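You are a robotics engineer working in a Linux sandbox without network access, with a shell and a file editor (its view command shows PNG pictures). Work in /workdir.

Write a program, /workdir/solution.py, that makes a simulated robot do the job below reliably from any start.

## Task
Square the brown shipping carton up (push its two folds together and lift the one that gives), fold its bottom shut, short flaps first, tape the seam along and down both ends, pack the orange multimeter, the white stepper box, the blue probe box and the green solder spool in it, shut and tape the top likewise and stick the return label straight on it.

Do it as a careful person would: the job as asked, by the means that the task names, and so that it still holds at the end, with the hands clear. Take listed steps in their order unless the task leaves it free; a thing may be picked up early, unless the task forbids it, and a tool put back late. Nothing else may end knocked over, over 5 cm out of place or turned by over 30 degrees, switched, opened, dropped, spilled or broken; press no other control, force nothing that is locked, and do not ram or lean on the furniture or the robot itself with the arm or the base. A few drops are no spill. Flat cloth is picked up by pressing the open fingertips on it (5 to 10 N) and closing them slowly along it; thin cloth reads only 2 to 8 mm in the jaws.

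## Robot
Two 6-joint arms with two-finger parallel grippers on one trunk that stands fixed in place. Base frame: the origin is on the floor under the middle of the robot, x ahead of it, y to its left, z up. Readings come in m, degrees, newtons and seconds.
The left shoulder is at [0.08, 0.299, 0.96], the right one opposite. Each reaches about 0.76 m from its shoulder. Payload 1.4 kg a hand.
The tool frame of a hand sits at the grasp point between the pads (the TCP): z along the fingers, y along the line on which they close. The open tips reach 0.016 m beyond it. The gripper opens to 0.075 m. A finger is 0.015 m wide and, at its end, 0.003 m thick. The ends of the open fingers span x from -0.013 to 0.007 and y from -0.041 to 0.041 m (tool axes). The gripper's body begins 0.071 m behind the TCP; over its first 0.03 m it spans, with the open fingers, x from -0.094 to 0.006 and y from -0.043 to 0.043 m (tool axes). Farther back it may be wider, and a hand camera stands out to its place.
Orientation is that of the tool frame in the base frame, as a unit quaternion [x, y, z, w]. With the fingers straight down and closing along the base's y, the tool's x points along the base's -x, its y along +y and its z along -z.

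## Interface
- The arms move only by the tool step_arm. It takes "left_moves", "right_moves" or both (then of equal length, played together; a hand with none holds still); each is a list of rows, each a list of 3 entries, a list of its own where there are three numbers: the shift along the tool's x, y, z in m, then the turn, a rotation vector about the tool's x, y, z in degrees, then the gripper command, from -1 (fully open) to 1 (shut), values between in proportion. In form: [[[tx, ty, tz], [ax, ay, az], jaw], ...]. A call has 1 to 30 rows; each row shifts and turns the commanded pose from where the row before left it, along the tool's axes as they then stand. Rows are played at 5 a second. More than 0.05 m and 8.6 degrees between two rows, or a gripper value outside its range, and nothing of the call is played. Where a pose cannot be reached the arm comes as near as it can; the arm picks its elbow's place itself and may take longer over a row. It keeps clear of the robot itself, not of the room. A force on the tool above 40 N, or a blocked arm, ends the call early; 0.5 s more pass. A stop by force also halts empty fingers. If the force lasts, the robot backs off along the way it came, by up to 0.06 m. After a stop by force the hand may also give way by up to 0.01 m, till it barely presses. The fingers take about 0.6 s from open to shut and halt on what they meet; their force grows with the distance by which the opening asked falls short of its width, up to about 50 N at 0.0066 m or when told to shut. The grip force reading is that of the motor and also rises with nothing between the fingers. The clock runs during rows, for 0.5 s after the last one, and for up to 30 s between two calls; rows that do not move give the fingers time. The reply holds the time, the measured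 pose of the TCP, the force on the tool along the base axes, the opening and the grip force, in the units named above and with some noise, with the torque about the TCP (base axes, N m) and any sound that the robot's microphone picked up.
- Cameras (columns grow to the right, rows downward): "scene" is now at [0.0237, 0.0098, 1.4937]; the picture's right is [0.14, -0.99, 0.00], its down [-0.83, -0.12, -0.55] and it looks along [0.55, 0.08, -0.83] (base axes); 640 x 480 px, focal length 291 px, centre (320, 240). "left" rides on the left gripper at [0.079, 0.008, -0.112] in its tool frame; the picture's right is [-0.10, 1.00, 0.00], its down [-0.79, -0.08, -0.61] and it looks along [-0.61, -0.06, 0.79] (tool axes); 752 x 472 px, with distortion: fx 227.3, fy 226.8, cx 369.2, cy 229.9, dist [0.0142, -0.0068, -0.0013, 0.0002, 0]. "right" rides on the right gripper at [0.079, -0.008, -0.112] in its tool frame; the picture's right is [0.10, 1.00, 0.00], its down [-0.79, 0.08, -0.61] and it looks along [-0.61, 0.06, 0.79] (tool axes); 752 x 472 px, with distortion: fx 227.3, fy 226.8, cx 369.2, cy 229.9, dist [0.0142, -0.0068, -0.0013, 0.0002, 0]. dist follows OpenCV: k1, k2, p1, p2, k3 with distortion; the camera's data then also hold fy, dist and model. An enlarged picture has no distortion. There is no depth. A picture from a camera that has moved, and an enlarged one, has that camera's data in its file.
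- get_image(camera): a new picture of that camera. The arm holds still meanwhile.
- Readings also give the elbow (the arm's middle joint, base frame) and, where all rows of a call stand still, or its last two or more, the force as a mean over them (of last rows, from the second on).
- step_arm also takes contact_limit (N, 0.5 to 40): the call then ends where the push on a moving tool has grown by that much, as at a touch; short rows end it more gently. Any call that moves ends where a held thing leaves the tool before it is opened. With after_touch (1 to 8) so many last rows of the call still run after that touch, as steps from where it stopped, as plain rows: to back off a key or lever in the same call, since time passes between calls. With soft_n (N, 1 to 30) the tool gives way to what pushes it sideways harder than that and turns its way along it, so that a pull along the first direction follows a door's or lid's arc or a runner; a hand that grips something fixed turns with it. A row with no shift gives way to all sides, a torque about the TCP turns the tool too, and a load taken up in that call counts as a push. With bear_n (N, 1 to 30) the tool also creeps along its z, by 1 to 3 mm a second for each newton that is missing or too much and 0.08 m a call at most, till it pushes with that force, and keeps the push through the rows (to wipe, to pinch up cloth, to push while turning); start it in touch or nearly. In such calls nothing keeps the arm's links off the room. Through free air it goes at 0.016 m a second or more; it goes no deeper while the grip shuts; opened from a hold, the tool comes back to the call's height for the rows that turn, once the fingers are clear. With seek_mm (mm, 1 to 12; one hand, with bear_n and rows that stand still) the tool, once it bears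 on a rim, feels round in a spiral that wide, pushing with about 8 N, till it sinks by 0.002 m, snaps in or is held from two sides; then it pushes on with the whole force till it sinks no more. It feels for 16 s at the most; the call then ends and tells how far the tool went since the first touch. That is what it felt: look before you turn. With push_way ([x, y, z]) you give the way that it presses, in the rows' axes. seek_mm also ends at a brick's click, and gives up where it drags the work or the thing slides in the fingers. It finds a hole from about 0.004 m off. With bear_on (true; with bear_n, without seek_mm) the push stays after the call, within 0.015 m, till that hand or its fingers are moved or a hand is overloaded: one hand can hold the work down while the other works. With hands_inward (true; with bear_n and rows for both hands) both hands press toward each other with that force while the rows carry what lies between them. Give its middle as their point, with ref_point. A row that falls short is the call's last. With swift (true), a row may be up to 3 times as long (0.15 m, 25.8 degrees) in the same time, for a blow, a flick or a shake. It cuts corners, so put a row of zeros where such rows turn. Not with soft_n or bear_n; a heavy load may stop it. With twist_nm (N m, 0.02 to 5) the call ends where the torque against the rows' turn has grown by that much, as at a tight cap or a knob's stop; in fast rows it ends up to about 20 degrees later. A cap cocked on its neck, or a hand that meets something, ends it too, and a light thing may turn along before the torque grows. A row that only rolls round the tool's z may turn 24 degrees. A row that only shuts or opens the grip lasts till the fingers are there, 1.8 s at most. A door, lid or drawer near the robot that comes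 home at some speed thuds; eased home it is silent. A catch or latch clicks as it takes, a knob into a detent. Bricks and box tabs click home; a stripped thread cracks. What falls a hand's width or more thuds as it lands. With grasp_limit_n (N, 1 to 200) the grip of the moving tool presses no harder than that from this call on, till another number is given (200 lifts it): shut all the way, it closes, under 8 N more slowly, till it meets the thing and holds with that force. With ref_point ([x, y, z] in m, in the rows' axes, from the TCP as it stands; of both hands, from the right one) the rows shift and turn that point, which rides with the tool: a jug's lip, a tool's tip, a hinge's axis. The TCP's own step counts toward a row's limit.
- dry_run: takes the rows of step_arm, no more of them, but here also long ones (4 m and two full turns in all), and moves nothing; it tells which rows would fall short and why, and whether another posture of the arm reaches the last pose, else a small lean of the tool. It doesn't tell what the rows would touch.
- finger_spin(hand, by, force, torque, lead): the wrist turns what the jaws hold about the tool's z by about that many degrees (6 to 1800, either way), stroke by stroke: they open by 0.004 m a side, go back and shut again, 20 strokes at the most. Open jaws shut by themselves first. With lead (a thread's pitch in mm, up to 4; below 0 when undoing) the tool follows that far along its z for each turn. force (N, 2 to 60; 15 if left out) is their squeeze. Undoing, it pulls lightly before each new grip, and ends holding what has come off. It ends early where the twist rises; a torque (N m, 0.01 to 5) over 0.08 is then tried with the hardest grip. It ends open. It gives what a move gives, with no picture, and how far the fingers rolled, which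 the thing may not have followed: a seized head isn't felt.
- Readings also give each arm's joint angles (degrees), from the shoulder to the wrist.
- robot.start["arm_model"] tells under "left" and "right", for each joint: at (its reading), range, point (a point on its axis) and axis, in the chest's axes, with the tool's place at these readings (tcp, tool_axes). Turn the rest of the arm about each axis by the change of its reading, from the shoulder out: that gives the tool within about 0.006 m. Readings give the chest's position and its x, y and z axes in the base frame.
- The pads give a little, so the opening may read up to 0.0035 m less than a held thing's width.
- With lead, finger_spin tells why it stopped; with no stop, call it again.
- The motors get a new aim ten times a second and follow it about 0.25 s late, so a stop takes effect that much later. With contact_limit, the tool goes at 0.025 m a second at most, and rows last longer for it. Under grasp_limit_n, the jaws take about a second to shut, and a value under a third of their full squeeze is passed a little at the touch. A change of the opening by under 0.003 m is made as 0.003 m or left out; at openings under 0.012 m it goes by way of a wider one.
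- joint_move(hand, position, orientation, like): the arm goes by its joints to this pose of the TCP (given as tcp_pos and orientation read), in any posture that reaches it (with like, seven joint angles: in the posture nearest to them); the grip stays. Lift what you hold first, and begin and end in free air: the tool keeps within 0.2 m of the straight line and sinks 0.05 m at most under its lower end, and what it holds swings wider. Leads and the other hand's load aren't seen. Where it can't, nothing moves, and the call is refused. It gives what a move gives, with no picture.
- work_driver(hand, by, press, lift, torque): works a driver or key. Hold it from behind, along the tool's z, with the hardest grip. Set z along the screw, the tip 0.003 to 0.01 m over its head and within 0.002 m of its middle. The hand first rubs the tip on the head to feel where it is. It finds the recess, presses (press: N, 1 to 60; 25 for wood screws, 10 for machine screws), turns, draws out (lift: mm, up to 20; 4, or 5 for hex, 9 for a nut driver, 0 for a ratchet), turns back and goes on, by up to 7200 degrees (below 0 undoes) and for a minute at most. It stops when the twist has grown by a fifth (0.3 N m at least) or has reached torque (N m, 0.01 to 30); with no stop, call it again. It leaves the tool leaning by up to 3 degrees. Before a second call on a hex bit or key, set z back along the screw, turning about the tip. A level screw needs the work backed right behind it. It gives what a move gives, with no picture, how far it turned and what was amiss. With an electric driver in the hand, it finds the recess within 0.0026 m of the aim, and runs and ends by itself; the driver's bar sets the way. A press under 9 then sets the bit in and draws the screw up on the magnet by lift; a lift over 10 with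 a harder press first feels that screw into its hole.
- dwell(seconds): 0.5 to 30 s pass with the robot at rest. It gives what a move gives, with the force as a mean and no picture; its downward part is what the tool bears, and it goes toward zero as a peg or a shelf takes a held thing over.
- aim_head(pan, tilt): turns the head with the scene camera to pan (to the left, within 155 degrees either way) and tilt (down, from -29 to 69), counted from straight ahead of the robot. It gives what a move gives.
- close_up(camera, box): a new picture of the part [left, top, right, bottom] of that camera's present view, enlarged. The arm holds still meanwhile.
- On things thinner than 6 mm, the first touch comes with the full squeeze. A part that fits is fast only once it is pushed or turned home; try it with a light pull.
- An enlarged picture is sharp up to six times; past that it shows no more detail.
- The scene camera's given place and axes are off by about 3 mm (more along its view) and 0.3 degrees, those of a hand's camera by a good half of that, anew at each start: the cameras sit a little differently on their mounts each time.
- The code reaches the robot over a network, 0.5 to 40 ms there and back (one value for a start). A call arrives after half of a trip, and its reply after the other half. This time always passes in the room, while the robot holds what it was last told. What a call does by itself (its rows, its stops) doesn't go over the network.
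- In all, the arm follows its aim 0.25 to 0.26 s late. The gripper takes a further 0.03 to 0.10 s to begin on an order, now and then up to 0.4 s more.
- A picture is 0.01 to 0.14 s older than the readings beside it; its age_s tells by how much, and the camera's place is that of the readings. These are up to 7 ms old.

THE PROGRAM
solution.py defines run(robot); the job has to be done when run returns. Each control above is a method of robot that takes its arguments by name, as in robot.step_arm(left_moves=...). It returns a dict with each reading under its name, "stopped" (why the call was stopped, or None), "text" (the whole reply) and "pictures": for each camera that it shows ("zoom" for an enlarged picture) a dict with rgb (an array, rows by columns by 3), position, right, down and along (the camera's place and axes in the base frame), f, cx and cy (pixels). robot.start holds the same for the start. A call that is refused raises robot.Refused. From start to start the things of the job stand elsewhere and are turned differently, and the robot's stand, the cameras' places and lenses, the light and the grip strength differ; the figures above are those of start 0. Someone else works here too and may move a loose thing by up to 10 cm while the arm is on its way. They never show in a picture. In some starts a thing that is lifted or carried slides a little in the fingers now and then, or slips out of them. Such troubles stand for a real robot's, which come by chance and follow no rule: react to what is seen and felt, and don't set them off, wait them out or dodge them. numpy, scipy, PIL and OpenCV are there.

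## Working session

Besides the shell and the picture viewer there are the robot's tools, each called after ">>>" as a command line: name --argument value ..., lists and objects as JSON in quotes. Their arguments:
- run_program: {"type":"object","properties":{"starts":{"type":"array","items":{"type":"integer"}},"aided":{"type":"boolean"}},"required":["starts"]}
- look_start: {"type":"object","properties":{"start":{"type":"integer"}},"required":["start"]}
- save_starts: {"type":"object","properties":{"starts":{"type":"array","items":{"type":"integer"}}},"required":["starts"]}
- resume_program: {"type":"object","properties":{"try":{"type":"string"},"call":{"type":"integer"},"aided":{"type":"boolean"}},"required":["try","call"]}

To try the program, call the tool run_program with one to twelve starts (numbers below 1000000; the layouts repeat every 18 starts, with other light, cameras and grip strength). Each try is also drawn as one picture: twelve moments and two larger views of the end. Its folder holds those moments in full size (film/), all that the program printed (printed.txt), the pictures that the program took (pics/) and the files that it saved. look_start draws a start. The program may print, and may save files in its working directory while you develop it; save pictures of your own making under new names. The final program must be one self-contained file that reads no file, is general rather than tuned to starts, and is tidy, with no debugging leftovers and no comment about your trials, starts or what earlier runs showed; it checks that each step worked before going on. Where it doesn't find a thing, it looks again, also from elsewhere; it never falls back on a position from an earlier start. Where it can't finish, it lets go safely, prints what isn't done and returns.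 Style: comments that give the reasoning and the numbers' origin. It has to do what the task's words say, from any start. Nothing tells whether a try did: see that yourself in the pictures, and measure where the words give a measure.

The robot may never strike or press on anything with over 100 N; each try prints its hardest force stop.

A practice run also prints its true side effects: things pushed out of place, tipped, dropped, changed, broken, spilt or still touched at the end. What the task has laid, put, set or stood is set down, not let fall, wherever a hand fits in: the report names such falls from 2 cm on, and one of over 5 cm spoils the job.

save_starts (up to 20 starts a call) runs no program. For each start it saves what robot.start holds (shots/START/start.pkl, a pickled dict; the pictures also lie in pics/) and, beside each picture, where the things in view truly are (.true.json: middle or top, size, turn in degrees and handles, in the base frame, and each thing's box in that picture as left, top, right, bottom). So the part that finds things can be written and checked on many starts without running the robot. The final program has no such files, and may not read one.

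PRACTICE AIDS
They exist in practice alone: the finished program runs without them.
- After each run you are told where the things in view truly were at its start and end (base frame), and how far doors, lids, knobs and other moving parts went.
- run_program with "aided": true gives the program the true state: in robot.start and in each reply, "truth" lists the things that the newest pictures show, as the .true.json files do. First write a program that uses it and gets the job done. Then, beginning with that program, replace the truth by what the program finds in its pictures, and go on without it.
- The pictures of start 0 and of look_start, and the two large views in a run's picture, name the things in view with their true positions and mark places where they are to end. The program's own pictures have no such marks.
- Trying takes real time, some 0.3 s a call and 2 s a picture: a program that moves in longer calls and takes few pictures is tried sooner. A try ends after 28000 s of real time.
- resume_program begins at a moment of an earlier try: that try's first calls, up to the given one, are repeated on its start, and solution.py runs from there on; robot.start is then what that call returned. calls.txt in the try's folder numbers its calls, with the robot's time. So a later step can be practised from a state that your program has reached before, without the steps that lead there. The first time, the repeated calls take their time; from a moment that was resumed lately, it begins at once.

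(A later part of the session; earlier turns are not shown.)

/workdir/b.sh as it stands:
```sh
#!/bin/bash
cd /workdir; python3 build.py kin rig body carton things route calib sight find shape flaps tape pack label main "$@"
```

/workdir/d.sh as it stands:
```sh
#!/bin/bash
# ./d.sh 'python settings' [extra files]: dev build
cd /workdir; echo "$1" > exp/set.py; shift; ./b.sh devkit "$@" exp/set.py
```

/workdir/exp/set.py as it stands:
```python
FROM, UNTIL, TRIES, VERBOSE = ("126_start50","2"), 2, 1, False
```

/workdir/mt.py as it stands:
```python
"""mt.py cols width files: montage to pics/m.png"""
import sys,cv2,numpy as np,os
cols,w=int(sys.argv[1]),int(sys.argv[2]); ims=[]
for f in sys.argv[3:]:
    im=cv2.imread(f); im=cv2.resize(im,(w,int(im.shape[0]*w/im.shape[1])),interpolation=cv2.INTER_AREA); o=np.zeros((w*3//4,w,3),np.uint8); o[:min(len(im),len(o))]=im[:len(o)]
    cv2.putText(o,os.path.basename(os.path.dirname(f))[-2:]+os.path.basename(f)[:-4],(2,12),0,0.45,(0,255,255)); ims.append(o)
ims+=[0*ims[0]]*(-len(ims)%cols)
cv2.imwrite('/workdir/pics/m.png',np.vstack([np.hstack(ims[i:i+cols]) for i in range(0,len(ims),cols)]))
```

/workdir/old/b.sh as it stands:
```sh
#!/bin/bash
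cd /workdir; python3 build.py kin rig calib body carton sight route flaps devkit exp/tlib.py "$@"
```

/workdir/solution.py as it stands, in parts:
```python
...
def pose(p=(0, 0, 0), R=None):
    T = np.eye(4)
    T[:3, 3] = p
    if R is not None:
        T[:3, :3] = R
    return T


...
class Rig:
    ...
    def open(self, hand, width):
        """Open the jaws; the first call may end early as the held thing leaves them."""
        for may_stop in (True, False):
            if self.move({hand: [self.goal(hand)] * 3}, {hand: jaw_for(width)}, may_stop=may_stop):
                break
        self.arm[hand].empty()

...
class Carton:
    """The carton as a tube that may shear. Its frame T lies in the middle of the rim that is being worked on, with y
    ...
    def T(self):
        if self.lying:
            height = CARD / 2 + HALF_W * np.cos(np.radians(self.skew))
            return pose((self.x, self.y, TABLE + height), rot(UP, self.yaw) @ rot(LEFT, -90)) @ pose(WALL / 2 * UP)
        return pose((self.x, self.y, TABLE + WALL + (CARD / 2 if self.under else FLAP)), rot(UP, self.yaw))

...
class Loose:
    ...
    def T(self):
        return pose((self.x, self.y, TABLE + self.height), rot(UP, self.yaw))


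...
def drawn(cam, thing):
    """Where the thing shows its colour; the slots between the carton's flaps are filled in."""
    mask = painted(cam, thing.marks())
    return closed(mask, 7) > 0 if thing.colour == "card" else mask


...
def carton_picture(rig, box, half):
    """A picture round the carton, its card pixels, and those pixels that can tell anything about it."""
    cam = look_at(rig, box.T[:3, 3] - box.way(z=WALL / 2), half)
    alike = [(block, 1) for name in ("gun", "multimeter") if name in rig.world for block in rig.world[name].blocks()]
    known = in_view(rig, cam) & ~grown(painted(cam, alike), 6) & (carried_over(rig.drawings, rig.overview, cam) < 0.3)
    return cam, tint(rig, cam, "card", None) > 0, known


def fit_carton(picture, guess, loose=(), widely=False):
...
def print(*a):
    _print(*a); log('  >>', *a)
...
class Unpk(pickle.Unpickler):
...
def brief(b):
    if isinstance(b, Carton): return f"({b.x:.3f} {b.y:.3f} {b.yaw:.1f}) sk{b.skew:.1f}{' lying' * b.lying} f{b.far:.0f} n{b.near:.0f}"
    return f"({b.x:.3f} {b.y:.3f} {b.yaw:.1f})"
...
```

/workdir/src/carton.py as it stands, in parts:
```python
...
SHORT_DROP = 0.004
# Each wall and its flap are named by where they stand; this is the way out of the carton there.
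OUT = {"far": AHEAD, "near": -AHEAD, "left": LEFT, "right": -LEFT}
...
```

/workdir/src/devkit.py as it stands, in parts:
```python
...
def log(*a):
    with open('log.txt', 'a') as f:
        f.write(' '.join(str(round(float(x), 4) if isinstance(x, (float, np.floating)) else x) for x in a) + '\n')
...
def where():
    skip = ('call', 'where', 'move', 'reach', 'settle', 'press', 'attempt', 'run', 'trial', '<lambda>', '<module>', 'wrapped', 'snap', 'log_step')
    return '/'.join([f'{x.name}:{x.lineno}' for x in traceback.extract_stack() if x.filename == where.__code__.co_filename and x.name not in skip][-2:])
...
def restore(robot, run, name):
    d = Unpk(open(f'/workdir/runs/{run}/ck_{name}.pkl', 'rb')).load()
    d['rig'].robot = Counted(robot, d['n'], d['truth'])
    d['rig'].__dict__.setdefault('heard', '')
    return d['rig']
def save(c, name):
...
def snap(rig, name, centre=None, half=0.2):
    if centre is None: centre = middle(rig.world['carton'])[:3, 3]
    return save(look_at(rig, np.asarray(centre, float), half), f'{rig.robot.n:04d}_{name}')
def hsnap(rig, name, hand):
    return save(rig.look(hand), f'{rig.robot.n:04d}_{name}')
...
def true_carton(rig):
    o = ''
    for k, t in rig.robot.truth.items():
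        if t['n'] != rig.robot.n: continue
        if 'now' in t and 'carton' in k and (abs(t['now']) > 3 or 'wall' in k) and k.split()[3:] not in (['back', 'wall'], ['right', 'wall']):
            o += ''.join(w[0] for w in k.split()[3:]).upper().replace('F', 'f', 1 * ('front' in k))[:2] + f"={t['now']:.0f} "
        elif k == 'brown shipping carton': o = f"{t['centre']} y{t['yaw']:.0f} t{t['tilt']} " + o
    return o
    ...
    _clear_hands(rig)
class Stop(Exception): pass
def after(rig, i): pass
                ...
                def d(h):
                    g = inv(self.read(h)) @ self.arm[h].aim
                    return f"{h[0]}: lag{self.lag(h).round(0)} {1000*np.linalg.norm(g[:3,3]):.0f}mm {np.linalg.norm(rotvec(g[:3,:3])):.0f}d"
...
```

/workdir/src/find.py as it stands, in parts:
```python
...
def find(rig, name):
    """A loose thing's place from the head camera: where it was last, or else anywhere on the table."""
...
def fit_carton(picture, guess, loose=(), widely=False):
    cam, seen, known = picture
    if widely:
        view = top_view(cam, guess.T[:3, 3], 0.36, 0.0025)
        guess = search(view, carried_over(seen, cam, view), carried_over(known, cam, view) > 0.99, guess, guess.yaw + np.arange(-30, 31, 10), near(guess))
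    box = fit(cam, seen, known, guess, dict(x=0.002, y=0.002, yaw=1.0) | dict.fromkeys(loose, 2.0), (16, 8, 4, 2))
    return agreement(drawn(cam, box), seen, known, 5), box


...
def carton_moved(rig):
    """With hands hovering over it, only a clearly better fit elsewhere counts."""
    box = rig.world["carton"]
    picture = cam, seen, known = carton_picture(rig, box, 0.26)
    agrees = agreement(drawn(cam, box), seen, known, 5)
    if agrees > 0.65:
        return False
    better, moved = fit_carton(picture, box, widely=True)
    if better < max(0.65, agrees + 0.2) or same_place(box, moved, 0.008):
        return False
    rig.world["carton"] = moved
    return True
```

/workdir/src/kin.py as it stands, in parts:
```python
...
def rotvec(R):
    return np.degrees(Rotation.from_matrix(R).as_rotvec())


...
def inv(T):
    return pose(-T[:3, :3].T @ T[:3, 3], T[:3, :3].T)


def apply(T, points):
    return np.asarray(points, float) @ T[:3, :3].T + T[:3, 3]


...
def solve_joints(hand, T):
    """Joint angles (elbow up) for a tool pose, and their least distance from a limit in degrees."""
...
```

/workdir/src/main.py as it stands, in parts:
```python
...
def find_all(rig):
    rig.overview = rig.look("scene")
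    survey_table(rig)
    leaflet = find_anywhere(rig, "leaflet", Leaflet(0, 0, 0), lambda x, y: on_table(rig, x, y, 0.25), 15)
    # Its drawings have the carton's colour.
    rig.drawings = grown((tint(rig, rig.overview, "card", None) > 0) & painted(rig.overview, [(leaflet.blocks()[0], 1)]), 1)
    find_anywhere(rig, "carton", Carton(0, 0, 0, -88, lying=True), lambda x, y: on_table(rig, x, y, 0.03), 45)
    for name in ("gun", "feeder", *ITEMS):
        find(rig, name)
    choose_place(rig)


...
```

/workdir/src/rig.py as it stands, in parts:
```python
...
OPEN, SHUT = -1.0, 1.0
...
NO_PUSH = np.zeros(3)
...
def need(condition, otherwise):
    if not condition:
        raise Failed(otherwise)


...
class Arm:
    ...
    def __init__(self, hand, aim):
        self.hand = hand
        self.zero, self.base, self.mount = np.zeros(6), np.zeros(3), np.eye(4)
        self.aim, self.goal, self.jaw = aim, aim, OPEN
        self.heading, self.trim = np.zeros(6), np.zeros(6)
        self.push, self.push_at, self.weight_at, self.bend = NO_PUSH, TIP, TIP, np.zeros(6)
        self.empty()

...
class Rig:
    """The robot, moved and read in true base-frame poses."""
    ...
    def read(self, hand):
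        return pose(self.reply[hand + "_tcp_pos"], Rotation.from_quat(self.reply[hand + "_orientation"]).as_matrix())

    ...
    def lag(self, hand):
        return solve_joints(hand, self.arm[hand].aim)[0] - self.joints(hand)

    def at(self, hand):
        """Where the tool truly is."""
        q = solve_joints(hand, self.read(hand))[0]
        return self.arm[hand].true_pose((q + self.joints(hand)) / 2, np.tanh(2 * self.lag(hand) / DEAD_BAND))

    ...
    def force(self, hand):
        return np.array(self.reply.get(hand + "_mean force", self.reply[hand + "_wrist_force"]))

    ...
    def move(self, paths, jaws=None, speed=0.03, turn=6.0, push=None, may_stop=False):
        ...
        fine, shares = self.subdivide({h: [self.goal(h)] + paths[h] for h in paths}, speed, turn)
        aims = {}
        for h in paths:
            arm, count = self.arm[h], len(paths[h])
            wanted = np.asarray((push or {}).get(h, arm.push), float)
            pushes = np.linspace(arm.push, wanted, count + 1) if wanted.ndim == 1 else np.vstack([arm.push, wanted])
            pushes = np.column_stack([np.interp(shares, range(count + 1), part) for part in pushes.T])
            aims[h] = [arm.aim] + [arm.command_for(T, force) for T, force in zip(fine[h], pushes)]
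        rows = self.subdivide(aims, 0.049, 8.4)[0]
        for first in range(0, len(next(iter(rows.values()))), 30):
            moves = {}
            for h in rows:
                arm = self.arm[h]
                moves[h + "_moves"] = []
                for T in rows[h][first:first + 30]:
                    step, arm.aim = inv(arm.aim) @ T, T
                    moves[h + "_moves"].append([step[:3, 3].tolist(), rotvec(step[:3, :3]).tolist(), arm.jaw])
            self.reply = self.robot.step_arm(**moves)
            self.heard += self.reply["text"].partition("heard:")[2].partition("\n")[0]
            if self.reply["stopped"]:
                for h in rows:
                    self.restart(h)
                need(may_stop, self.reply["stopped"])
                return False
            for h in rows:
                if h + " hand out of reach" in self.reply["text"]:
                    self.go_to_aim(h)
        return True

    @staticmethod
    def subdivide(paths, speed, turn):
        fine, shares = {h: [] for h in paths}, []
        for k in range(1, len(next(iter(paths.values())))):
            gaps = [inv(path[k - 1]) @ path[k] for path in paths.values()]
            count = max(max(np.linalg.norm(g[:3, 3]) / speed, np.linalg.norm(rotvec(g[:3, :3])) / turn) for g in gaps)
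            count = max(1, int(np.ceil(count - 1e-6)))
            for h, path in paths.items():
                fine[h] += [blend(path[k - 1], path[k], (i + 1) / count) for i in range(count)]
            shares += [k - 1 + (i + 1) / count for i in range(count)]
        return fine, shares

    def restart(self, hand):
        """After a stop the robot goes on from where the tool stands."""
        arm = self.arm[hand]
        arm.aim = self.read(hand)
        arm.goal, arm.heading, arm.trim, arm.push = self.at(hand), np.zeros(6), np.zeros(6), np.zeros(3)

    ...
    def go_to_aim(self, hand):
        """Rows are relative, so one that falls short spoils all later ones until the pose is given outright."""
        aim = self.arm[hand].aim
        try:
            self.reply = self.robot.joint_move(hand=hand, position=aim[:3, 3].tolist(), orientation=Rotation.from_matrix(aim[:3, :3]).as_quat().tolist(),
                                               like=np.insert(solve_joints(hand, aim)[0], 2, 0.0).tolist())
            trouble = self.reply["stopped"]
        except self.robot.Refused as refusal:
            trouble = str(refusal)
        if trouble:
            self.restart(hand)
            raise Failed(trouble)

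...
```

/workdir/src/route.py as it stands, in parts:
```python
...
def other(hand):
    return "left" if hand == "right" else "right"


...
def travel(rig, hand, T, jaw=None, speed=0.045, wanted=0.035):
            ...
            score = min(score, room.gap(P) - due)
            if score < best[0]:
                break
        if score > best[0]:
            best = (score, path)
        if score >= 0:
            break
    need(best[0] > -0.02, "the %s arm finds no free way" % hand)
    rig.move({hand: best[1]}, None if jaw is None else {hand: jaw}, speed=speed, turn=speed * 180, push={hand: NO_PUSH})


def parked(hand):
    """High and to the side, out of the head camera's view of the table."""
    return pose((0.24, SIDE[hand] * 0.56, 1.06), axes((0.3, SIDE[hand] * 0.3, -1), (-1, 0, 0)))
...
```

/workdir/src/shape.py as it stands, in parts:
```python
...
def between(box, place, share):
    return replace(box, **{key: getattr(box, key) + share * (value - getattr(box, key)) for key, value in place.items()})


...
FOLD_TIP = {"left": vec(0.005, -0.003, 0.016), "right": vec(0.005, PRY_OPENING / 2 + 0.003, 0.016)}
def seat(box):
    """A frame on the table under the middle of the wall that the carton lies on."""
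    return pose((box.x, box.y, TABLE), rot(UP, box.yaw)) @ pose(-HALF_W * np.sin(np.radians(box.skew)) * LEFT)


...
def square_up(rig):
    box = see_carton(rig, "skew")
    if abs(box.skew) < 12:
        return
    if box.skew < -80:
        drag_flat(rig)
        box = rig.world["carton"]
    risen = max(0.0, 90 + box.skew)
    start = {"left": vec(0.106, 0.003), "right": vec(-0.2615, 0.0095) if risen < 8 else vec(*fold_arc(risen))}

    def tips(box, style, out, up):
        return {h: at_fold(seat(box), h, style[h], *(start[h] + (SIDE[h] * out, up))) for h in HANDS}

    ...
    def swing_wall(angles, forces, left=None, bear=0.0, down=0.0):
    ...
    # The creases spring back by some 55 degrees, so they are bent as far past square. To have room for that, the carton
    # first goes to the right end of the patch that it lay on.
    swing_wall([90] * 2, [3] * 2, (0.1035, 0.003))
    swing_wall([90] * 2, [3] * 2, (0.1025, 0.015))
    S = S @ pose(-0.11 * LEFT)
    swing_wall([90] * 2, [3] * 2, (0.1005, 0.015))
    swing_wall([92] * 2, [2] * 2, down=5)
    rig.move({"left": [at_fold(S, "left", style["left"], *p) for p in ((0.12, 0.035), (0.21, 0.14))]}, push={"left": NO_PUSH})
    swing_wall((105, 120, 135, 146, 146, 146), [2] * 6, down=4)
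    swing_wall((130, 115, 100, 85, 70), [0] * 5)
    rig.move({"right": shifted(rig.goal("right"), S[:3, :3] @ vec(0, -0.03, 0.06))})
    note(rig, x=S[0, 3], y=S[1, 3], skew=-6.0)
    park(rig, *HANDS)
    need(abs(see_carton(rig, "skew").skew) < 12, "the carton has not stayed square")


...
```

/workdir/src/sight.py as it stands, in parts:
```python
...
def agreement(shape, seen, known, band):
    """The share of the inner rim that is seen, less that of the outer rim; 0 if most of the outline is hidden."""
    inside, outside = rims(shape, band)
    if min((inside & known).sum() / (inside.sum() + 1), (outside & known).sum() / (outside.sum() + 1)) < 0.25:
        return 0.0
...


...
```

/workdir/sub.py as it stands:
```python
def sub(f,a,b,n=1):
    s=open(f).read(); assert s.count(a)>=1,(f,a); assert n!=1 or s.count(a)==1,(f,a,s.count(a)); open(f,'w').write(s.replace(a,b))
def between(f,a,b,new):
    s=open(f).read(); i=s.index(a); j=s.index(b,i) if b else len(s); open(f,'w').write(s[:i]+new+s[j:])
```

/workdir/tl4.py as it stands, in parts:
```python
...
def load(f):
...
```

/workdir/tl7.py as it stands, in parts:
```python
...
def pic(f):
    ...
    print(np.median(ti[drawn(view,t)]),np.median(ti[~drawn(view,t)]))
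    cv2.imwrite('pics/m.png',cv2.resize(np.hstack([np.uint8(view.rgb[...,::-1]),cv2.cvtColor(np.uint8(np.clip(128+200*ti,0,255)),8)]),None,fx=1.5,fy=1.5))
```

```bash
cd /workdir && cat > /tmp/e.py <<'EOF'
from sub import *
between('src/rig.py', '''        rows = self.subdivide(aims, 0.049, 8.4)[0]
''', '''    @staticmethod
    def subdivide''', '''        rows = self.subdivide(aims, 0.049, 8.4)[0]
        while any(rows.values()):
            if not self.play(rows):
                need(may_stop, self.reply["stopped"])
                return False
        return True

    def play(self, rows):
        """Take one call's worth of poses off the lists and send them. Tells whether the call ran to its end."""
        moves, back_in_reach = {h + "_moves": [] for h in rows}, []
        for _ in range(min(30, *map(len, rows.values()))):
            for h, poses in rows.items():
                arm = self.arm[h]
                step, arm.aim = inv(arm.aim) @ poses[0], poses.pop(0)
                moves[h + "_moves"].append([step[:3, 3].tolist(), rotvec(step[:3, :3]).tolist(), arm.jaw])
                # At the very end of its reach the arm may fall short by a little without saying so.
                if solve_joints(h, arm.aim)[1] < 0:
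                    arm.adrift = True
                elif arm.adrift and not arm.push.any():
                    back_in_reach.append(h)
            if back_in_reach:
                break
        self.reply = self.robot.step_arm(**moves)
        self.heard += self.reply["text"].partition("heard:")[2].partition("\\n")[0]
        stopped, text = self.reply["stopped"], self.reply["text"]
        for h in rows:
            if stopped:
                self.restart(h)
            elif h in back_in_reach or h + " hand out of reach" in text:
                self.go_to_aim(h)
        return not stopped

''')
sub('src/rig.py', '''        self.aim, self.goal, self.jaw = aim, aim, OPEN
''', '''        self.aim, self.goal, self.jaw, self.adrift = aim, aim, OPEN, False
''')
sub('src/rig.py', '''        arm.aim = self.read(hand)
''', '''        arm.aim, arm.adrift = self.read(hand), False
''')
sub('src/rig.py', '''        aim = self.arm[hand].aim
        try:''', '''        aim = self.arm[hand].aim
        self.arm[hand].adrift = solve_joints(hand, aim)[1] < 0
        try:''')
sub('src/route.py', '''speed=speed, turn=speed * 180, push={hand: NO_PUSH})
''', '''speed=speed, turn=speed * 180, push={hand: NO_PUSH})
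    # In free air friction keeps no joint more than 3 degrees behind its command.
    if np.abs(rig.lag(hand) - arm.bend).max() > 5:
        rig.go_to_aim(hand)
''')
sub('src/devkit.py', '''    d['rig'].__dict__.setdefault('heard', '')
''', '''    for a in d['rig'].arm.values(): a.__dict__.setdefault('adrift', False)
''')
sub('src/devkit.py', "'reach', 'settle',", "'play', 'reach', 'settle',")
sub('src/devkit.py', '''class Stop(Exception)''', '''_go_to_aim = Rig.go_to_aim
def go_to_aim(self, hand):
    before = self.lag(hand) - self.arm[hand].bend; _go_to_aim(self, hand)
    if 'swing' not in where() and np.abs(before).max() > 3.5: log('   resync', self.robot.n, where().split('/')[0], hand[0], before.round(), '->', (self.lag(hand) - self.arm[hand].bend).round())
Rig.go_to_aim = go_to_aim
class Stop(Exception)''')
EOF
python3 /tmp/e.py; sed -n '/^PRY_OPENING/,/^def drag_flat/p' src/shape.py; grep -n -B3 "^PRY_OPENING\|^FOLD_TIP" src/shape.py | head
```

```text
PRY_OPENING = 0.013
FOLD_TIP = {"left": vec(0.005, -0.003, 0.016), "right": vec(0.005, PRY_OPENING / 2 + 0.003, 0.016)}


def seat(box):
    """A frame on the table under the middle of the wall that the carton lies on."""
    return pose((box.x, box.y, TABLE), rot(UP, box.yaw)) @ pose(-HALF_W * np.sin(np.radians(box.skew)) * LEFT)


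def at_fold(S, hand, style, y, z):
    along, lean, tilt = style
    R = S[:3, :3] @ rot(AHEAD, -SIDE[hand] * lean) @ rot(LEFT, -tilt) @ axes(-UP, -AHEAD)
    return pose(apply(S, (along, y, z)) - R @ FOLD_TIP[hand], R)


def fold_arc(angle):
    """Where the right fingertip is (across, up) when the right wall has risen by this angle."""
    return -0.108 - 0.15 * np.cos(np.radians(angle)), 0.0035 + 0.15 * np.sin(np.radians(angle))


def fold_ways(box, hand):
    """The hand's ways to work at its fold: the place along the fold, its outward lean and its forward tilt."""
    stations = {"left": [(0.112, 0.003), (0.1, 0.003), (-0.01, 0.015)],
                "right": [(-0.268, 0.0095), fold_arc(45), fold_arc(90), fold_arc(90) - vec(0.11, 0), fold_arc(146) - vec(0.11, 0)]}[hand]
    return [(200 * abs(along) + 0.4 * abs(lean - 30) + 0.1 * abs(tilt - 30), hand, [at_fold(seat(box), hand, (along, lean, tilt), *p) for p in stations], (along, lean, tilt))
            for along, lean, tilt in product((0, -0.02), (30, 23), (30, 20, 40, 48))]


def fold_styles(rig, box):
    styles = {hand: best_way(rig, fold_ways(box, hand), PRY_OPENING, skip=("carton", "table")) for hand in HANDS}
    need(all(styles.values()), "there is no room at the carton's folds")
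    return styles


def flat_place(rig):
    """Where the flat carton is best squared: straight, in the middle of the arms' reach, with room beside both folds."""
    box, others = rig.world["carton"], on_top(rig.world, "carton")
    tightest = min(0.006, apart(box, others))
    # The hands keep their poses relative to the carton wherever it lies.
    hands = [[(cost, moved_balls(inv(seat(box)) @ poses[0], hand_balls(hand, PRY_OPENING))) for cost, _, poses, _ in fold_ways(box, hand)] for hand in HANDS]
    best = (np.inf, None)
    places = [(150 * abs(x - 0.48) + 40 * abs(y - 0.04) + 0.3 * abs(yaw), dict(x=x, y=y, yaw=yaw))
              for x, y, yaw in product(np.arange(0.42, 0.5, 0.015), np.arange(-0.07, 0.16, 0.0125), (0, -8, 8, -15, 15))]
    for cost, place in sorted(places, key=lambda pair: pair[0]):
        moved = replace(box, **place)
        cost += 1000 * max(0, 0.02 - apart(moved, others))
        for ways in hands:
            if cost < best[0]:
                cost += min(extra + 1000 * max(0, 0.016 - clearance(moved_balls(seat(moved), balls), others)) for extra, balls in ways)
        if cost < best[0]:
            cost += 3000 * max(0, tightest - min(apart(between(box, place, share), others) for share in (0.15, 0.3, 0.6)))
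            best = min(best, (cost, place), key=lambda pair: pair[0])
    return best[1]


def drag_flat(rig):
83-
84-# Squaring. The left fingertips stand on the table against the left fold; the upper tip of the slightly open right
85-# hand goes into the groove of the right fold, which is the one that can rise.
86:PRY_OPENING = 0.013
87:FOLD_TIP = {"left": vec(0.005, -0.003, 0.016), "right": vec(0.005, PRY_OPENING / 2 + 0.003, 0.016)}
```

```bash
cd /workdir && cat > exp/one.py <<'EOF'
_mv = Rig.move
def mv(self, paths, *a, **k):
    ok = _mv(self, paths, *a, **k)
    w = where()
    if ('square_up' in w or 'swing_wall' in w) and not any(n in w for n in ('travel', 'drag', 'hover')) and not any(x.name == 'settle' for x in traceback.extract_stack()):
        if not SEAT: SEAT.append(seat(self.world['carton']))
        S = SEAT[0]; R = S[:3, :3].T
        if len(SEAT) in (3, 4, 6): hsnap(self, 'r', 'right'); snap(self, 'h', apply(self.at('right'), FOLD_TIP['right']), 0.06)
        SEAT.append(0)
        log('  ', w.split('/')[0][-4:], self.robot.n, *[f"{h[0]}:{(1000*apply(inv(S) @ self.at(h), FOLD_TIP[h])).round(0)} F{(R@self.force(h)).round(0)}" for h in paths])
    return ok
SEAT = []
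Rig.move = mv
EOF
./d.sh 'FROM, UNTIL, TRIES, VERBOSE = ("126_start53","1"), 1, 1, True' exp/one.py; grep "== 1" runs/126_start53/log.txt
```

```text
== 1 square the carton up [call 115 t 157]
```

>>> resume_program --try "126_start53" --call 115 --aided true

```text
start 53: the program ran to its end; ended at 239 s after 43 calls; force stops 0; side effects: pc carton is still touched; picture: runs/129_start53/film.png
truly, at the start (base frame, m): brown shipping carton middle [0.374, 0.185, 0.742], turned -87.0 degrees; orange multimeter middle [0.343, 0.406, 0.755], turned -92.0 degrees; brown shipping carton inside top [0.335, 0.183, 0.818], turned -87.0 degrees; white stepper box middle [0.407, 0.505, 0.759], turned -20.0 degrees; blue probe box middle [0.318, 0.504, 0.752], turned 161.0 degrees; green solder spool middle [0.494, -0.331, 0.754], turned 20.0 degrees; return label middle [0.55, 0.41, 0.815], turned -88.0 degrees; brown shipping carton back bottom flap middle [0.298, 0.031, 0.751], turned to 0.0 degrees (shut 90.0, open 0.0); brown shipping carton back wall middle [0.382, 0.035, 0.751], turned to 178.0 degrees (shut 90.0, open 0.0); white sleeve middle [0.349, 0.636, 0.762], turned 90.0 degrees; white sleeve middle [0.349, 0.662, 0.762], turned 90.0 degrees; white sleeve middle [0.349, 0.688, 0.762], turned 90.0 degrees; white sleeve middle [0.349, 0.714, 0.762], turned 90.0 degrees; brown shipping carton front bottom flap middle [0.291, 0.181, 0.742], turned to 0.0 degrees (shut 90.0, open 0.0); brown shipping carton back top flap middle [0.465, 0.039, 0.751], turned to 0.0 degrees (shut 90.0, open 0.0); red thumb nut middle [0.308, 0.784, 0.746], turned -90.0 degrees
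truly, at the end (base frame, m): brown shipping carton middle [0.452, 0.151, 0.742], turned -87.0 degrees; orange multimeter middle [0.343, 0.406, 0.755], turned -92.0 degrees; brown shipping carton inside top [0.413, 0.149, 0.818], turned -87.0 degrees; white stepper box middle [0.407, 0.505, 0.759], turned -20.0 degrees; blue probe box middle [0.318, 0.504, 0.752], turned 161.0 degrees; green solder spool middle [0.494, -0.331, 0.754], turned 20.0 degrees; return label middle [0.55, 0.41, 0.815], turned -88.0 degrees; brown shipping carton left wall middle [0.45, 0.186, 0.748], turned to 2.0 degrees (shut 90.0, open 0.0); brown shipping carton back wall middle [0.46, 0.001, 0.751], turned to 178.0 degrees (shut 90.0, open 0.0); brown shipping carton left bottom flap middle [0.371, 0.182, 0.748], turned to 0.0 degrees (shut 90.0, open 0.0); brown shipping carton back bottom flap middle [0.376, -0.003, 0.751], turned to 0.0 degrees (shut 90.0, open 0.0); brown shipping carton left top flap middle [0.53, 0.19, 0.748], turned to 0.0 degrees (shut 90.0, open 0.0); brown shipping carton front bottom flap middle [0.368, 0.146, 0.742], turned to 0.1 degrees (shut 90.0, open 0.0); brown shipping carton back top flap middle [0.544, 0.005, 0.751], turned to 0.0 degrees (shut 90.0, open 0.0); brown shipping carton front top flap middle [0.536, 0.155, 0.742], turned to 0.1 degrees (shut 90.0, open 0.0); label feeder middle [0.576, 0.411, 0.777], turned -88.0 degrees
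truly, parts that move: brown shipping carton back bottom flap turns from 90 (shut) to 0 (open) degrees: 0 at the start, 0 to 0 on the way, 0 at the end; brown shipping carton back wall turns from 90 (shut) to 0 (open) degrees: 178 at the start, 178 to 178 on the way, 178 at the end; brown shipping carton front bottom flap turns from 90 (shut) to 0 (open) degrees: 0 at the start, 0 to 0.1 on the way, 0.1 at the end; brown shipping carton back top flap turns from 90 (shut) to 0 (open) degrees: 0 at the start, 0 to 0 on the way, 0 at the end; brown shipping carton left bottom flap turns from 90 (shut) to 0 (open) degrees: 0 at the start, 0 to 0 on the way, 0 at the end; brown shipping carton left wall turns from 90 (shut) to 0 (open) degrees: 2 at the start, 2 to 2 on the way, 2 at the end; brown shipping carton front top flap turns from 90 (shut) to 0 (open) degrees: 0 at the start, 0 to 0.1 on the way, 0.1 at the end; brown shipping carton left top flap turns from 90 (shut) to 0 (open) degrees: 0 at the start, 0 to 0 on the way, 0 at the end
mishap: the carton has not opened
```

```bash
cd /workdir && cat runs/129_start53/log.txt | sed 's/\. / /g; s/  */ /g; s/\.\]/]/g' | cut -c1-200; ls runs/129_start53/*.png
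```

```text
== 1 square the carton up [call 115 t 157]
 see 118 square_up:1436/see_carton:2445 (0.378 0.106 2.7) sk-88.0 lying f0 n0 -> (0.380 0.105 2.2) sk-87.1 lying f0 n0 | [0.374, 0.185, 0.742] y-87 t0 
 see 132 drag_flat:1432/see_carton:2445 (0.450 0.092 0.0) sk-87.1 lying f0 n0 -> (0.458 0.087 0.6) sk-81.6 lying f0 n0 | [0.455, 0.167, 0.742] y-88 t0 
 1455 136 l:[ -4 114 16] F[-1 2 6] r:[ -2 -266 40] F[-0 -1 4]
 1456 140 l:[ -4 111 4] F[-3 1 5] r:[ -3 -264 26] F[ 2 -1 3]
 1457 145 l:[ -2 115 2] F[-3 0 9] r:[ -7 -268 17] F[1 0 4]
 1459 148 l:[ -2 108 2] F[0 6 5] r:[ -6 -248 22] F[-6 -3 4]
 1464 149 l:[ -2 106 2] F[-3 7 11] r:[ -5 -247 23] F[-3 -4 3]
 1474 152 r:[ -15 -192 94] F[-1 -0 -5] l:[-7 91 2] F[-2 5 12]
 see 155 square_up:1482/see_carton:2445 (0.457 0.101 0.6) sk-60.0 lying f0 n0 -> (0.456 0.070 1.7) sk-81.9 lying f0 n0 | [0.452, 0.151, 0.742] y-87 t0 LW=2 
 >> mishap: the carton has not opened
 at mishap [155] l: p[0.441 0.264 0.753] miss[ -6.8 -13.7 -1 ] F[-2 5 12] w0.0 r: p[ 0.442 -0.047 0.841] miss[-15.9 41.4 15 ] F[-0 -0 -5] w0.013
 [0.452, 0.151, 0.742] y-87 t0 LW=2 
runs/129_start53/film.png
runs/129_start53/s_0144_r.png
runs/129_start53/s_0145_h.png
runs/129_start53/s_0147_r.png
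runs/129_start53/s_0148_h.png
runs/129_start53/s_0151_r.png
runs/129_start53/s_0152_h.png
runs/129_start53/s_0156_mishap.png
runs/129_start53/s_0157_mishap_left.png
runs/129_start53/s_0158_mishap_right.png
```

```bash
cd /workdir && cat > tr3.py <<'EOF'
from tl7 import *
rig=Unpk(open('runs/126_start53/ck_1.pkl','rb')).load()['rig']
fs=sorted(glob.glob('runs/129_start53/pics/*zoom.png')); print([f[-12:] for f in fs])
import solution as S
cam=pic(fs[5]); cam.T=pose(rig.offset)@cam.T@rig.head_mount
S.look_at=lambda *a: cam
box=Carton(0.45,0.092,0,-87.1,lying=True)
p=carton_picture(rig,box,0.19); im=cam.rgb[...,::-1].copy(); im[~p[2]]//=2
for loose,col,g in ((('skew',),(0,0,255),box),((),(0,255,0),replace(box,skew=-88))):
    a,b=fit_carton(p,g,loose); print(round(a,2),brief(b))
    cv2.drawContours(im,cv2.findContours(np.uint8(drawn(cam,b)),0,1)[0],-1,col,1)
cv2.drawContours(im,cv2.findContours(np.uint8(p[1]),0,1)[0],-1,(255,255,0),1)
cv2.imwrite('pics/m.png',im)
EOF
python3 tr3.py
```

```text
['137_zoom.png', '138_zoom.png', '139_zoom.png', '142_zoom.png', '154_zoom.png', '155_zoom.png', '156_zoom.png', '160_zoom.png', '171_zoom.png', '174_zoom.png', '179_zoom.png', '180_zoom.png', '181_zoom.png', '182_zoom.png', '183_zoom.png']
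0.8 (0.455 0.087 -1.3) sk-78.2 lying f0 n0
0.64 (0.462 0.086 1.1) sk-88.0 lying f0 n0
```

View /workdir/pics/m.png

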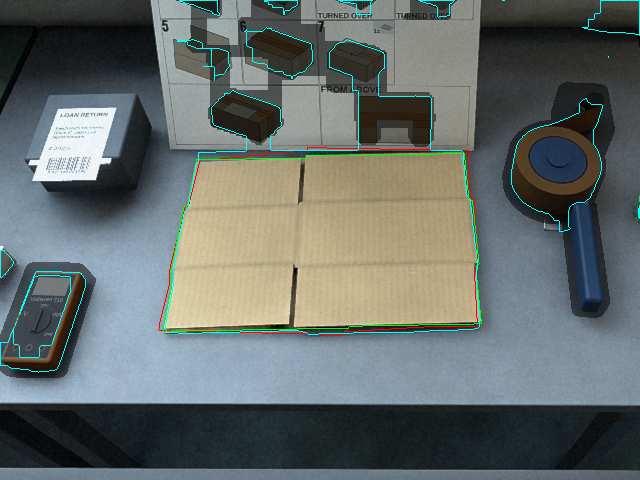

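```bash
cd /workdir && cat > /tmp/e.py <<'EOF'
from sub import *
sub('src/find.py', '''    return agreement(drawn(cam, box), seen, known, 5), box
''', '''    agrees = agreement(drawn(cam, box), seen, known, 5)
    # A wall that has risen by a little looks like a flat one with a shadow beside it.
    if "skew" in loose and box.skew < FLAT + 14:
        box = fit_carton(picture, replace(box, skew=FLAT))[1]
    return agrees, box
''')
sub('src/carton.py', '''# Each wall and''', '''# The skew of the flat carton, whose walls lie on each other.
FLAT = -88.0
# Each wall and''')
sub('src/main.py', 'Carton(0, 0, 0, -88, lying=True)', 'Carton(0, 0, 0, FLAT, lying=True)')
sub('src/shape.py', 'if box.skew < -80:', 'if box.skew == FLAT:')
EOF
python3 /tmp/e.py; cat > exp/one.py <<'EOF'
_mv = Rig.move
def mv(self, paths, *a, **k):
    ok = _mv(self, paths, *a, **k)
    w = where()
    if ('square_up' in w or 'swing_wall' in w) and not any(n in w for n in ('travel', 'drag', 'hover')) and not any(x.name == 'settle' for x in traceback.extract_stack()):
        if not SEAT: SEAT.append(seat(self.world['carton']))
        S = SEAT[0]; R = S[:3, :3].T
        SEAT.append(0)
        if len(SEAT) > 9: snap(self, 'h', S[:3, 3] + (0, -0.08, 0.05), 0.2)
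        log('  ', w.split('/')[0][-4:], self.robot.n, *[f"{h[0]}:{(1000*apply(inv(S) @ self.at(h), FOLD_TIP[h])).round(0)} F{(R@self.force(h)).round(0)}" for h in paths], true_carton(self))
    return ok
SEAT = []
Rig.move = mv
EOF
./d.sh 'FROM, UNTIL, TRIES, VERBOSE = ("126_start37","1"), 1, 1, True' exp/one.py; grep "== 1" runs/126_start37/log.txt
```

```text
== 1 square the carton up [call 113 t 154]
```

>>> resume_program --try "126_start37" --call 113 --aided true

```text
start 37: the program ran to its end; ended at 289 s after 66 calls; force stops 1, the hardest at 40 N; side effects: none; picture: runs/130_start37/film.png
truly, at the start (base frame, m): brown shipping carton middle [0.403, 0.024, 0.742], turned -80.0 degrees; orange multimeter middle [0.353, 0.219, 0.755], turned 94.0 degrees; brown shipping carton inside top [0.364, 0.017, 0.818], turned -80.0 degrees; white stepper box middle [0.348, 0.369, 0.759], turned 26.0 degrees; blue probe box middle [0.476, 0.38, 0.752], turned -136.0 degrees; green solder spool middle [0.486, -0.5, 0.754], turned -4.0 degrees; return label middle [0.49, 0.26, 0.815], turned -101.0 degrees; white sleeve middle [0.349, 0.564, 0.762], turned 90.0 degrees; white sleeve middle [0.349, 0.538, 0.762], turned 90.0 degrees; white sleeve middle [0.349, 0.512, 0.762], turned 90.0 degrees; red thumb nut middle [0.308, 0.634, 0.746], turned -90.0 degrees; white sleeve middle [0.349, 0.486, 0.762], turned 90.0 degrees; ball castor middle [0.394, 0.525, 0.765], turned -90.0 degrees; red thumb nut middle [0.359, 0.634, 0.746], turned -90.0 degrees; red thumb nut middle [0.308, 0.69, 0.746], turned -90.0 degrees; red thumb nut middle [0.359, 0.69, 0.746], turned -90.0 degrees
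truly, at the end (base frame, m): brown shipping carton middle [0.441, -0.104, 0.742], turned -88.0 degrees; orange multimeter middle [0.353, 0.219, 0.755], turned 94.0 degrees; white stepper box middle [0.348, 0.369, 0.759], turned 26.0 degrees; blue probe box middle [0.476, 0.38, 0.752], turned -136.0 degrees; green solder spool middle [0.486, -0.5, 0.754], turned -4.0 degrees; return label middle [0.49, 0.26, 0.815], turned -101.0 degrees; white sleeve middle [0.349, 0.564, 0.762], turned 90.0 degrees; white sleeve middle [0.349, 0.538, 0.762], turned 90.0 degrees; white sleeve middle [0.349, 0.512, 0.762], turned 90.0 degrees; white sleeve middle [0.349, 0.486, 0.762], turned 90.0 degrees; red thumb nut middle [0.308, 0.634, 0.746], turned -90.0 degrees; ball castor middle [0.394, 0.525, 0.765], turned -90.0 degrees; digit tube middle [0.407, -0.619, 0.778], turned -82.0 degrees; red thumb nut middle [0.359, 0.634, 0.746], turned -90.0 degrees; red thumb nut middle [0.308, 0.69, 0.746], turned -90.0 degrees; digit tube middle [0.407, -0.665, 0.778], turned -104.0 degrees
truly, parts that move: brown shipping carton back bottom flap turns from 90 (shut) to 0 (open) degrees: 0 at the start, 0 to 0 on the way, 0 at the end; brown shipping carton front bottom flap turns from 90 (shut) to 0 (open) degrees: 0 at the start, 0 to 1.3 on the way, 1.3 at the end; brown shipping carton left bottom flap turns from 90 (shut) to 0 (open) degrees: 0 at the start, 0 to 4.9 on the way, 1 at the end; brown shipping carton back wall turns from 90 (shut) to 0 (open) degrees: 178 at the start, 45 to 178 on the way, 108.8 at the end; brown shipping carton left wall turns from 90 (shut) to 0 (open) degrees: 2 at the start, 2 to 135 on the way, 71.2 at the end; brown shipping carton left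 top flap turns from 90 (shut) to 0 (open) degrees: 0 at the start, 0 to 0 on the way, 0 at the end; brown shipping carton front top flap turns from 90 (shut) to 0 (open) degrees: 0 at the start, 0 to 0.1 on the way, 0.1 at the end; brown shipping carton back top flap turns from 90 (shut) to 0 (open) degrees: 0 at the start, 0 to 0 on the way, 0 at the end
mishap: the carton has not stayed square
```

```bash
cd /workdir && cat runs/130_start37/log.txt | sed 's/\. / /g; s/  */ /g; s/\.\]/]/g' | cut -c1-150 | tail -n +8; ls runs/130_start37/*.png | tr '\n' ' '
```

```text
 STOPPED call 140 square_up:1470/mv:2572 stopped in row 4 (right hand): the force on the tool passed its limit at 40 N (the readings are from after th
 1470 140 l:[ -1 113 5] F[-3 3 5] r:[ -22 -260 12] F[-1 2 1] [0.429, 0.004, 0.742] y-87 t0 LW=2 
 1470 141 l:[ -2 111 4] F[-10 17 20] r:[ -23 -258 10] F[-8 -4 10] [0.429, 0.004, 0.742] y-87 t0 LW=2 
 1470 142 l:[ -2 111 5] F[-13 19 21] r:[ -24 -254 11] F[-6 -5 7] [0.429, 0.004, 0.742] y-87 t0 LW=2 
 1470 143 l:[ -2 111 5] F[-14 18 21] r:[ -30 -251 20] F[ 1 -6 -7] [0.427, 0.004, 0.744] y-88 t1 LW=2 
 1470 145 l:[ -2 110 5] F[-13 20 22] r:[ -30 -250 20] F[-0 -7 -6] [0.427, 0.004, 0.744] y-88 t1 LW=2 
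 1470 147 l:[ -2 109 5] F[-14 24 20] r:[ -31 -249 20] F[ 3 -11 -5] [0.427, 0.004, 0.744] y-88 t1 LW=2 
 1470 149 l:[ 2 106 6] F[-5 21 13] r:[ -31 -250 19] F[ 1 -14 -5] [0.431, 0.002, 0.742] y-89 t0 LW=4 
 1470 151 l:[ 2 105 6] F[-6 22 14] r:[ -31 -249 19] F[ 1 -15 -6] [0.431, 0.001, 0.742] y-89 t0 LW=4 
 1470 153 l:[ 3 104 6] F[-6 23 14] r:[ -31 -249 19] F[ -0 -16 -5] [0.431, 0.001, 0.742] y-89 t0 LW=5 
 1480 155 r:[ -24 -235 77] F[ -3 -10 -4] l:[ 4 108 4] F[-7 14 16] [0.432, 0.001, 0.742] y-88 t0 LW=28 
 see 156 square_up:1488/see_carton:2451 (0.425 -0.061 3.0) sk-60.0 lying f0 n0 -> (0.428 -0.061 1.3) sk-58.5 lying f0 n0 | [0.432, 0.001, 0.742] y-88 
 1480 158 r:[ -16 -103 155] F[-5 -6 1] l:[ 4 109 4] F[-8 12 16] [0.433, -0.016, 0.743] y-88 t1 LB=3 LW=98 
 see 159 square_up:1488/see_carton:2451 (0.422 0.005 1.3) sk0.0 lying f0 n0 -> (0.428 -0.005 1.6) sk8.3 lying f0 n0 | [0.433, -0.016, 0.743] y-88 t1 L
 1480 161 r:[ -16 -102 155] F[-6 -5 2] l:[ 3 108 6] F[1 1 4] [0.433, -0.016, 0.742] y-88 t0 LW=98 
 1480 163 r:[ -16 -102 155] F[-6 -6 2] l:[ -4 107 10] F[ 3 1 -9] [0.43, -0.017, 0.743] y-86 t0 LW=99 
 1480 165 r:[ -15 -218 155] F[-6 2 1] l:[-10 -9 8] F[-5 8 2] [0.435, -0.128, 0.742] y-84 t0 LW=97 
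 1480 167 r:[ -15 -215 154] F[ 5 -5 7] [0.435, -0.129, 0.742] y-84 t0 LB=5 LW=99 
 1496 169 l:[ 8 103 149] F[ 4 -3 -3] [0.436, -0.129, 0.742] y-84 t0 LW=101 
 1480 171 r:[ -2 -84 110] F[-2 -5 15] [0.452, -0.083, 0.742] y-88 t0 LW=135 
 1480 173 r:[ -21 -270 140] F[-6 4 -2] [0.441, -0.104, 0.742] y-88 t0 LW=71 
 1499 175 r:[ -16 -302 207] F[ 2 2 -6] [0.441, -0.104, 0.742] y-88 t0 LW=71 
 see 178 square_up:1502/see_carton:2451 (0.428 -0.105 1.6) sk-6.0 lying f0 n0 -> (0.436 -0.125 2.0) sk-17.4 lying f0 n0 | [0.441, -0.104, 0.742] y-88 
 >> mishap: the carton has not stayed square
 at mishap [178] l: p[0.244 0.56 1.063] miss[ 4.3 -0.4 2.6] F[ 1 -0 -4] w0.0 r: p[ 0.233 -0.557 1.067] miss[-7 2.6 7 ] F[ 1 0 -5] w0.013
 [0.441, -0.104, 0.742] y-88 t0 
runs/130_start37/film.png runs/130_start37/s_0145_h.png runs/130_start37/s_0147_h.png runs/130_start37/s_0149_h.png runs/130_start37/s_0151_h.png runs/130_start37/s_0153_h.png runs/130_start37/s_0155_h.png runs/130_start37/s_0158_h.png runs/130_start37/s_0161_h.png runs/130_start37/s_0163_h.png runs/130_start37/s_0165_h.png runs/130_start37/s_0167_h.png runs/130_start37/s_0169_h.png runs/130_start37/s_0171_h.png runs/130_start37/s_0173_h.png runs/130_start37/s_0175_h.png runs/130_start37/s_0179_mishap.png 
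```

```bash
cd /workdir && for r in runs/11[0-9]_* runs/12[16]_*; do [ -f $r/log.txt ] && echo -n "${r:5:3}/${r: -2}: " && grep -B1 "^== [234] " $r/log.txt | grep -o "sk[-0-9.]*" | tr '\n' ' ' && echo -n " | "; done | fold -w 200; echo; python3 mt.py 4 400 runs/130_start37/s_016[79]_h.png runs/130_start37/s_017[13]_h.png >/dev/null; grep -n -i "crease\|spring" log.txt o0.txt | head -5
```

```text
110/19: sk-4.5 sk-11.5 sk-11.5  | 110/20: sk-5.4 sk-8.3 sk-8.3  | 110/21: sk-3.8 sk-10.9 sk-10.9  | 110/22: sk-5.5 sk-7.7 sk-7.7  | 111/22:  | 112/22:  | 113/22:  | 114/22:  | 115/23:  | 115/24:  | 11
5/25: sk-4.2 sk-9.5 sk-9.5  | 115/26:  | 116/27: sk-10.0 sk-13.3 sk-13.3  | 116/28: sk-5.0 sk-10.5 sk-10.5  | 116/29: sk-5.2 sk-11.5 sk-11.5  | 116/30: sk-11.0 sk-15.3 sk-15.3  | 117/27:  | 118/27:  |
 119/28:  | 121/31: sk-8.3 sk-10.4 sk-10.4  | 121/32:  | 121/33: sk-5.4 sk-12.1 sk-12.1  | 121/34: sk-5.2 sk-11.8 sk-11.8  | 121/35: sk-4.9 sk-6.3  | 121/38: sk-4.8 sk-11.5 sk-11.5  | 126/36: sk-4.8 s
k-10.8 sk-10.8  | 126/37:  | 126/50: sk-4.4 sk-12.8 sk-12.8  | 126/53:  | 
o0.txt:11:  crease the top's long flaps: shut_long_flaps1652:carton-gun=3
```

```bash
cd /workdir && cat > /tmp/e.py <<'EOF'
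from sub import *
import shutil; shutil.copy('src/shape.py','/tmp/shape.bak')
sub('src/shape.py', '''    swing_wall((105, 120, 135, 146, 146, 146), [2] * 6, down=4)
    swing_wall((130, 115, 100, 85, 70), [0] * 5)
''', '''    for hold in (0, 0, 10, 28):
        swing_wall((80, 92, 105, 120, 135, 146, 146, 146), [2] * 8, down=4)
        if hold: rig.robot.dwell(seconds=hold)
        swing_wall((130, 115, 100, 85, 70, 60), [0] * 6)
        rig.robot.dwell(seconds=10); swing_wall([60], [0])
''')
EOF
python3 /tmp/e.py; sed -i 's/len(SEAT) > 9/len(SEAT) > 17/' exp/one.py; ./d.sh 'FROM, UNTIL, TRIES, VERBOSE = ("126_start37","1"), 1, 1, True' exp/one.py; cp /tmp/shape.bak src/shape.py
```

```text
(no output)
```

>>> resume_program --try "126_start37" --call 113 --aided true

```text
start 37: the program ran to its end; ended at 227 s after 28 calls; force stops 1, the hardest at 40 N; side effects: none; picture: runs/131_start37/film.png
truly, at the start (base frame, m): brown shipping carton middle [0.403, 0.024, 0.742], turned -80.0 degrees; orange multimeter middle [0.353, 0.219, 0.755], turned 94.0 degrees; brown shipping carton inside top [0.364, 0.017, 0.818], turned -80.0 degrees; white stepper box middle [0.348, 0.369, 0.759], turned 26.0 degrees; blue probe box middle [0.476, 0.38, 0.752], turned -136.0 degrees; green solder spool middle [0.486, -0.5, 0.754], turned -4.0 degrees; return label middle [0.49, 0.26, 0.815], turned -101.0 degrees; white sleeve middle [0.349, 0.564, 0.762], turned 90.0 degrees; white sleeve middle [0.349, 0.538, 0.762], turned 90.0 degrees; white sleeve middle [0.349, 0.512, 0.762], turned 90.0 degrees; red thumb nut middle [0.308, 0.634, 0.746], turned -90.0 degrees; white sleeve middle [0.349, 0.486, 0.762], turned 90.0 degrees; ball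 castor middle [0.394, 0.525, 0.765], turned -90.0 degrees; red thumb nut middle [0.359, 0.634, 0.746], turned -90.0 degrees; red thumb nut middle [0.308, 0.69, 0.746], turned -90.0 degrees; red thumb nut middle [0.359, 0.69, 0.746], turned -90.0 degrees
truly, at the end (base frame, m): brown shipping carton middle [0.428, -0.002, 0.742], turned -87.0 degrees; orange multimeter middle [0.353, 0.219, 0.755], turned 94.0 degrees; brown shipping carton inside top [0.388, -0.005, 0.818], turned -87.0 degrees; white stepper box middle [0.348, 0.369, 0.759], turned 26.0 degrees; return label middle [0.49, 0.26, 0.815], turned -101.0 degrees; brown shipping carton left wall middle [0.426, 0.033, 0.748], turned to 2.0 degrees (shut 90.0, open 0.0); brown shipping carton right wall middle [0.438, -0.187, 0.744], turned to 2.0 degrees (shut 90.0, open 0.0); blue tape gun middle [0.47, -0.37, 0.769], turned 9.0 degrees; brown shipping carton right bottom flap middle [0.358, -0.192, 0.744], turned to -0.0 degrees (shut 90.0, open 0.0); brown shipping carton left bottom flap middle [0.346, 0.028, 0.748], turned to 0.0 degrees (shut 90.0, open 0.0); brown shipping carton left top flap middle [0.505, 0.037, 0.748], turned to 0.0 degrees (shut 90.0, open 0.0); brown shipping carton back wall middle [0.436, -0.152, 0.751], turned to 178.0 degrees (shut 90.0, open 0.0); brown shipping carton back bottom flap middle [0.352, -0.157, 0.751], turned to 0.0 degrees (shut 90.0, open 0.0); brown shipping carton front bottom flap middle [0.344, -0.007, 0.742], turned to 0.1 degrees (shut 90.0, open 0.0); brown shipping carton front top flap middle [0.511, 0.002, 0.742], turned to 0.0 degrees (shut 90.0, open 0.0); label feeder middle [0.516, 0.255, 0.777], turned -101.0 degrees
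truly, parts that move: brown shipping carton left wall turns from 90 (shut) to 0 (open) degrees: 2 at the start, 2 to 2 on the way, 2 at the end; brown shipping carton left top flap turns from 90 (shut) to 0 (open) degrees: 0 at the start, 0 to 0 on the way, 0 at the end; brown shipping carton front top flap turns from 90 (shut) to 0 (open) degrees: 0 at the start, 0 to 0 on the way, 0 at the end; brown shipping carton left bottom flap turns from 90 (shut) to 0 (open) degrees: 0 at the start, 0 to 0 on the way, 0 at the end; brown shipping carton front bottom flap turns from 90 (shut) to 0 (open) degrees: 0 at the start, 0 to 0.1 on the way, 0.1 at the end; brown shipping carton back wall turns from 90 (shut) to 0 (open) degrees: 178 at the start, 178 to 178 on the way, 178 at the end; brown shipping carton back top flap turns from 90 (shut) to 0 (open) degrees: 0 at the start, 0 to 0 on the way, 0 at the end; brown shipping carton back bottom flap turns from 90 (shut) to 0 (open) degrees: 0 at the start, 0 to 0 on the way, 0 at the end
mishap: stopped in row 3 (right hand): the force on the tool passed its limit at 40 N (the readings are from after the stop); the commanded pose is now the measured one
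```

```bash
cd /workdir && cat runs/131_start37/log.txt | sed 's/\. / /g; s/  */ /g; s/\.\]/]/g' | cut -c1-150 | tail -n 20
```

```text
== 1 square the carton up [call 113 t 154]
 see 116 square_up:1442/see_carton:2454 (0.405 -0.042 9.7) sk-88.0 lying f0 n0 -> (0.410 -0.047 9.9) sk-88.0 lying f0 n0 | [0.403, 0.024, 0.742] y-80 
 see 129 drag_flat:1438/see_carton:2454 (0.420 -0.070 0.0) sk-88.0 lying f0 n0 -> (0.426 -0.074 3.0) sk-88.0 lying f0 n0 | [0.428, -0.002, 0.742] y-87
 1461 134 l:[ 0 114 17] F[-3 3 6] r:[ -22 -270 23] F[ 1 -2 5] [0.428, -0.002, 0.742] y-87 t0 LW=2 
 STOPPED call 138 square_up:1462/mv:2575 stopped in row 3 (right hand): the force on the tool passed its limit at 40 N (the readings are from after th
 >> mishap: stopped in row 3 (right hand): the force on the tool passed its limit at 40 N (the readings are from after the stop); the commanded pose i
 at mishap [138] l: p[0.406 0.123 0.756] miss[0 0 0] F[ 1 -0 -1] w0.0 r: p[ 0.405 -0.281 0.76 ] miss[0 0 0] F[-1 -1 3] w0.0129
 [0.428, -0.002, 0.742] y-87 t0 LW=2 
```

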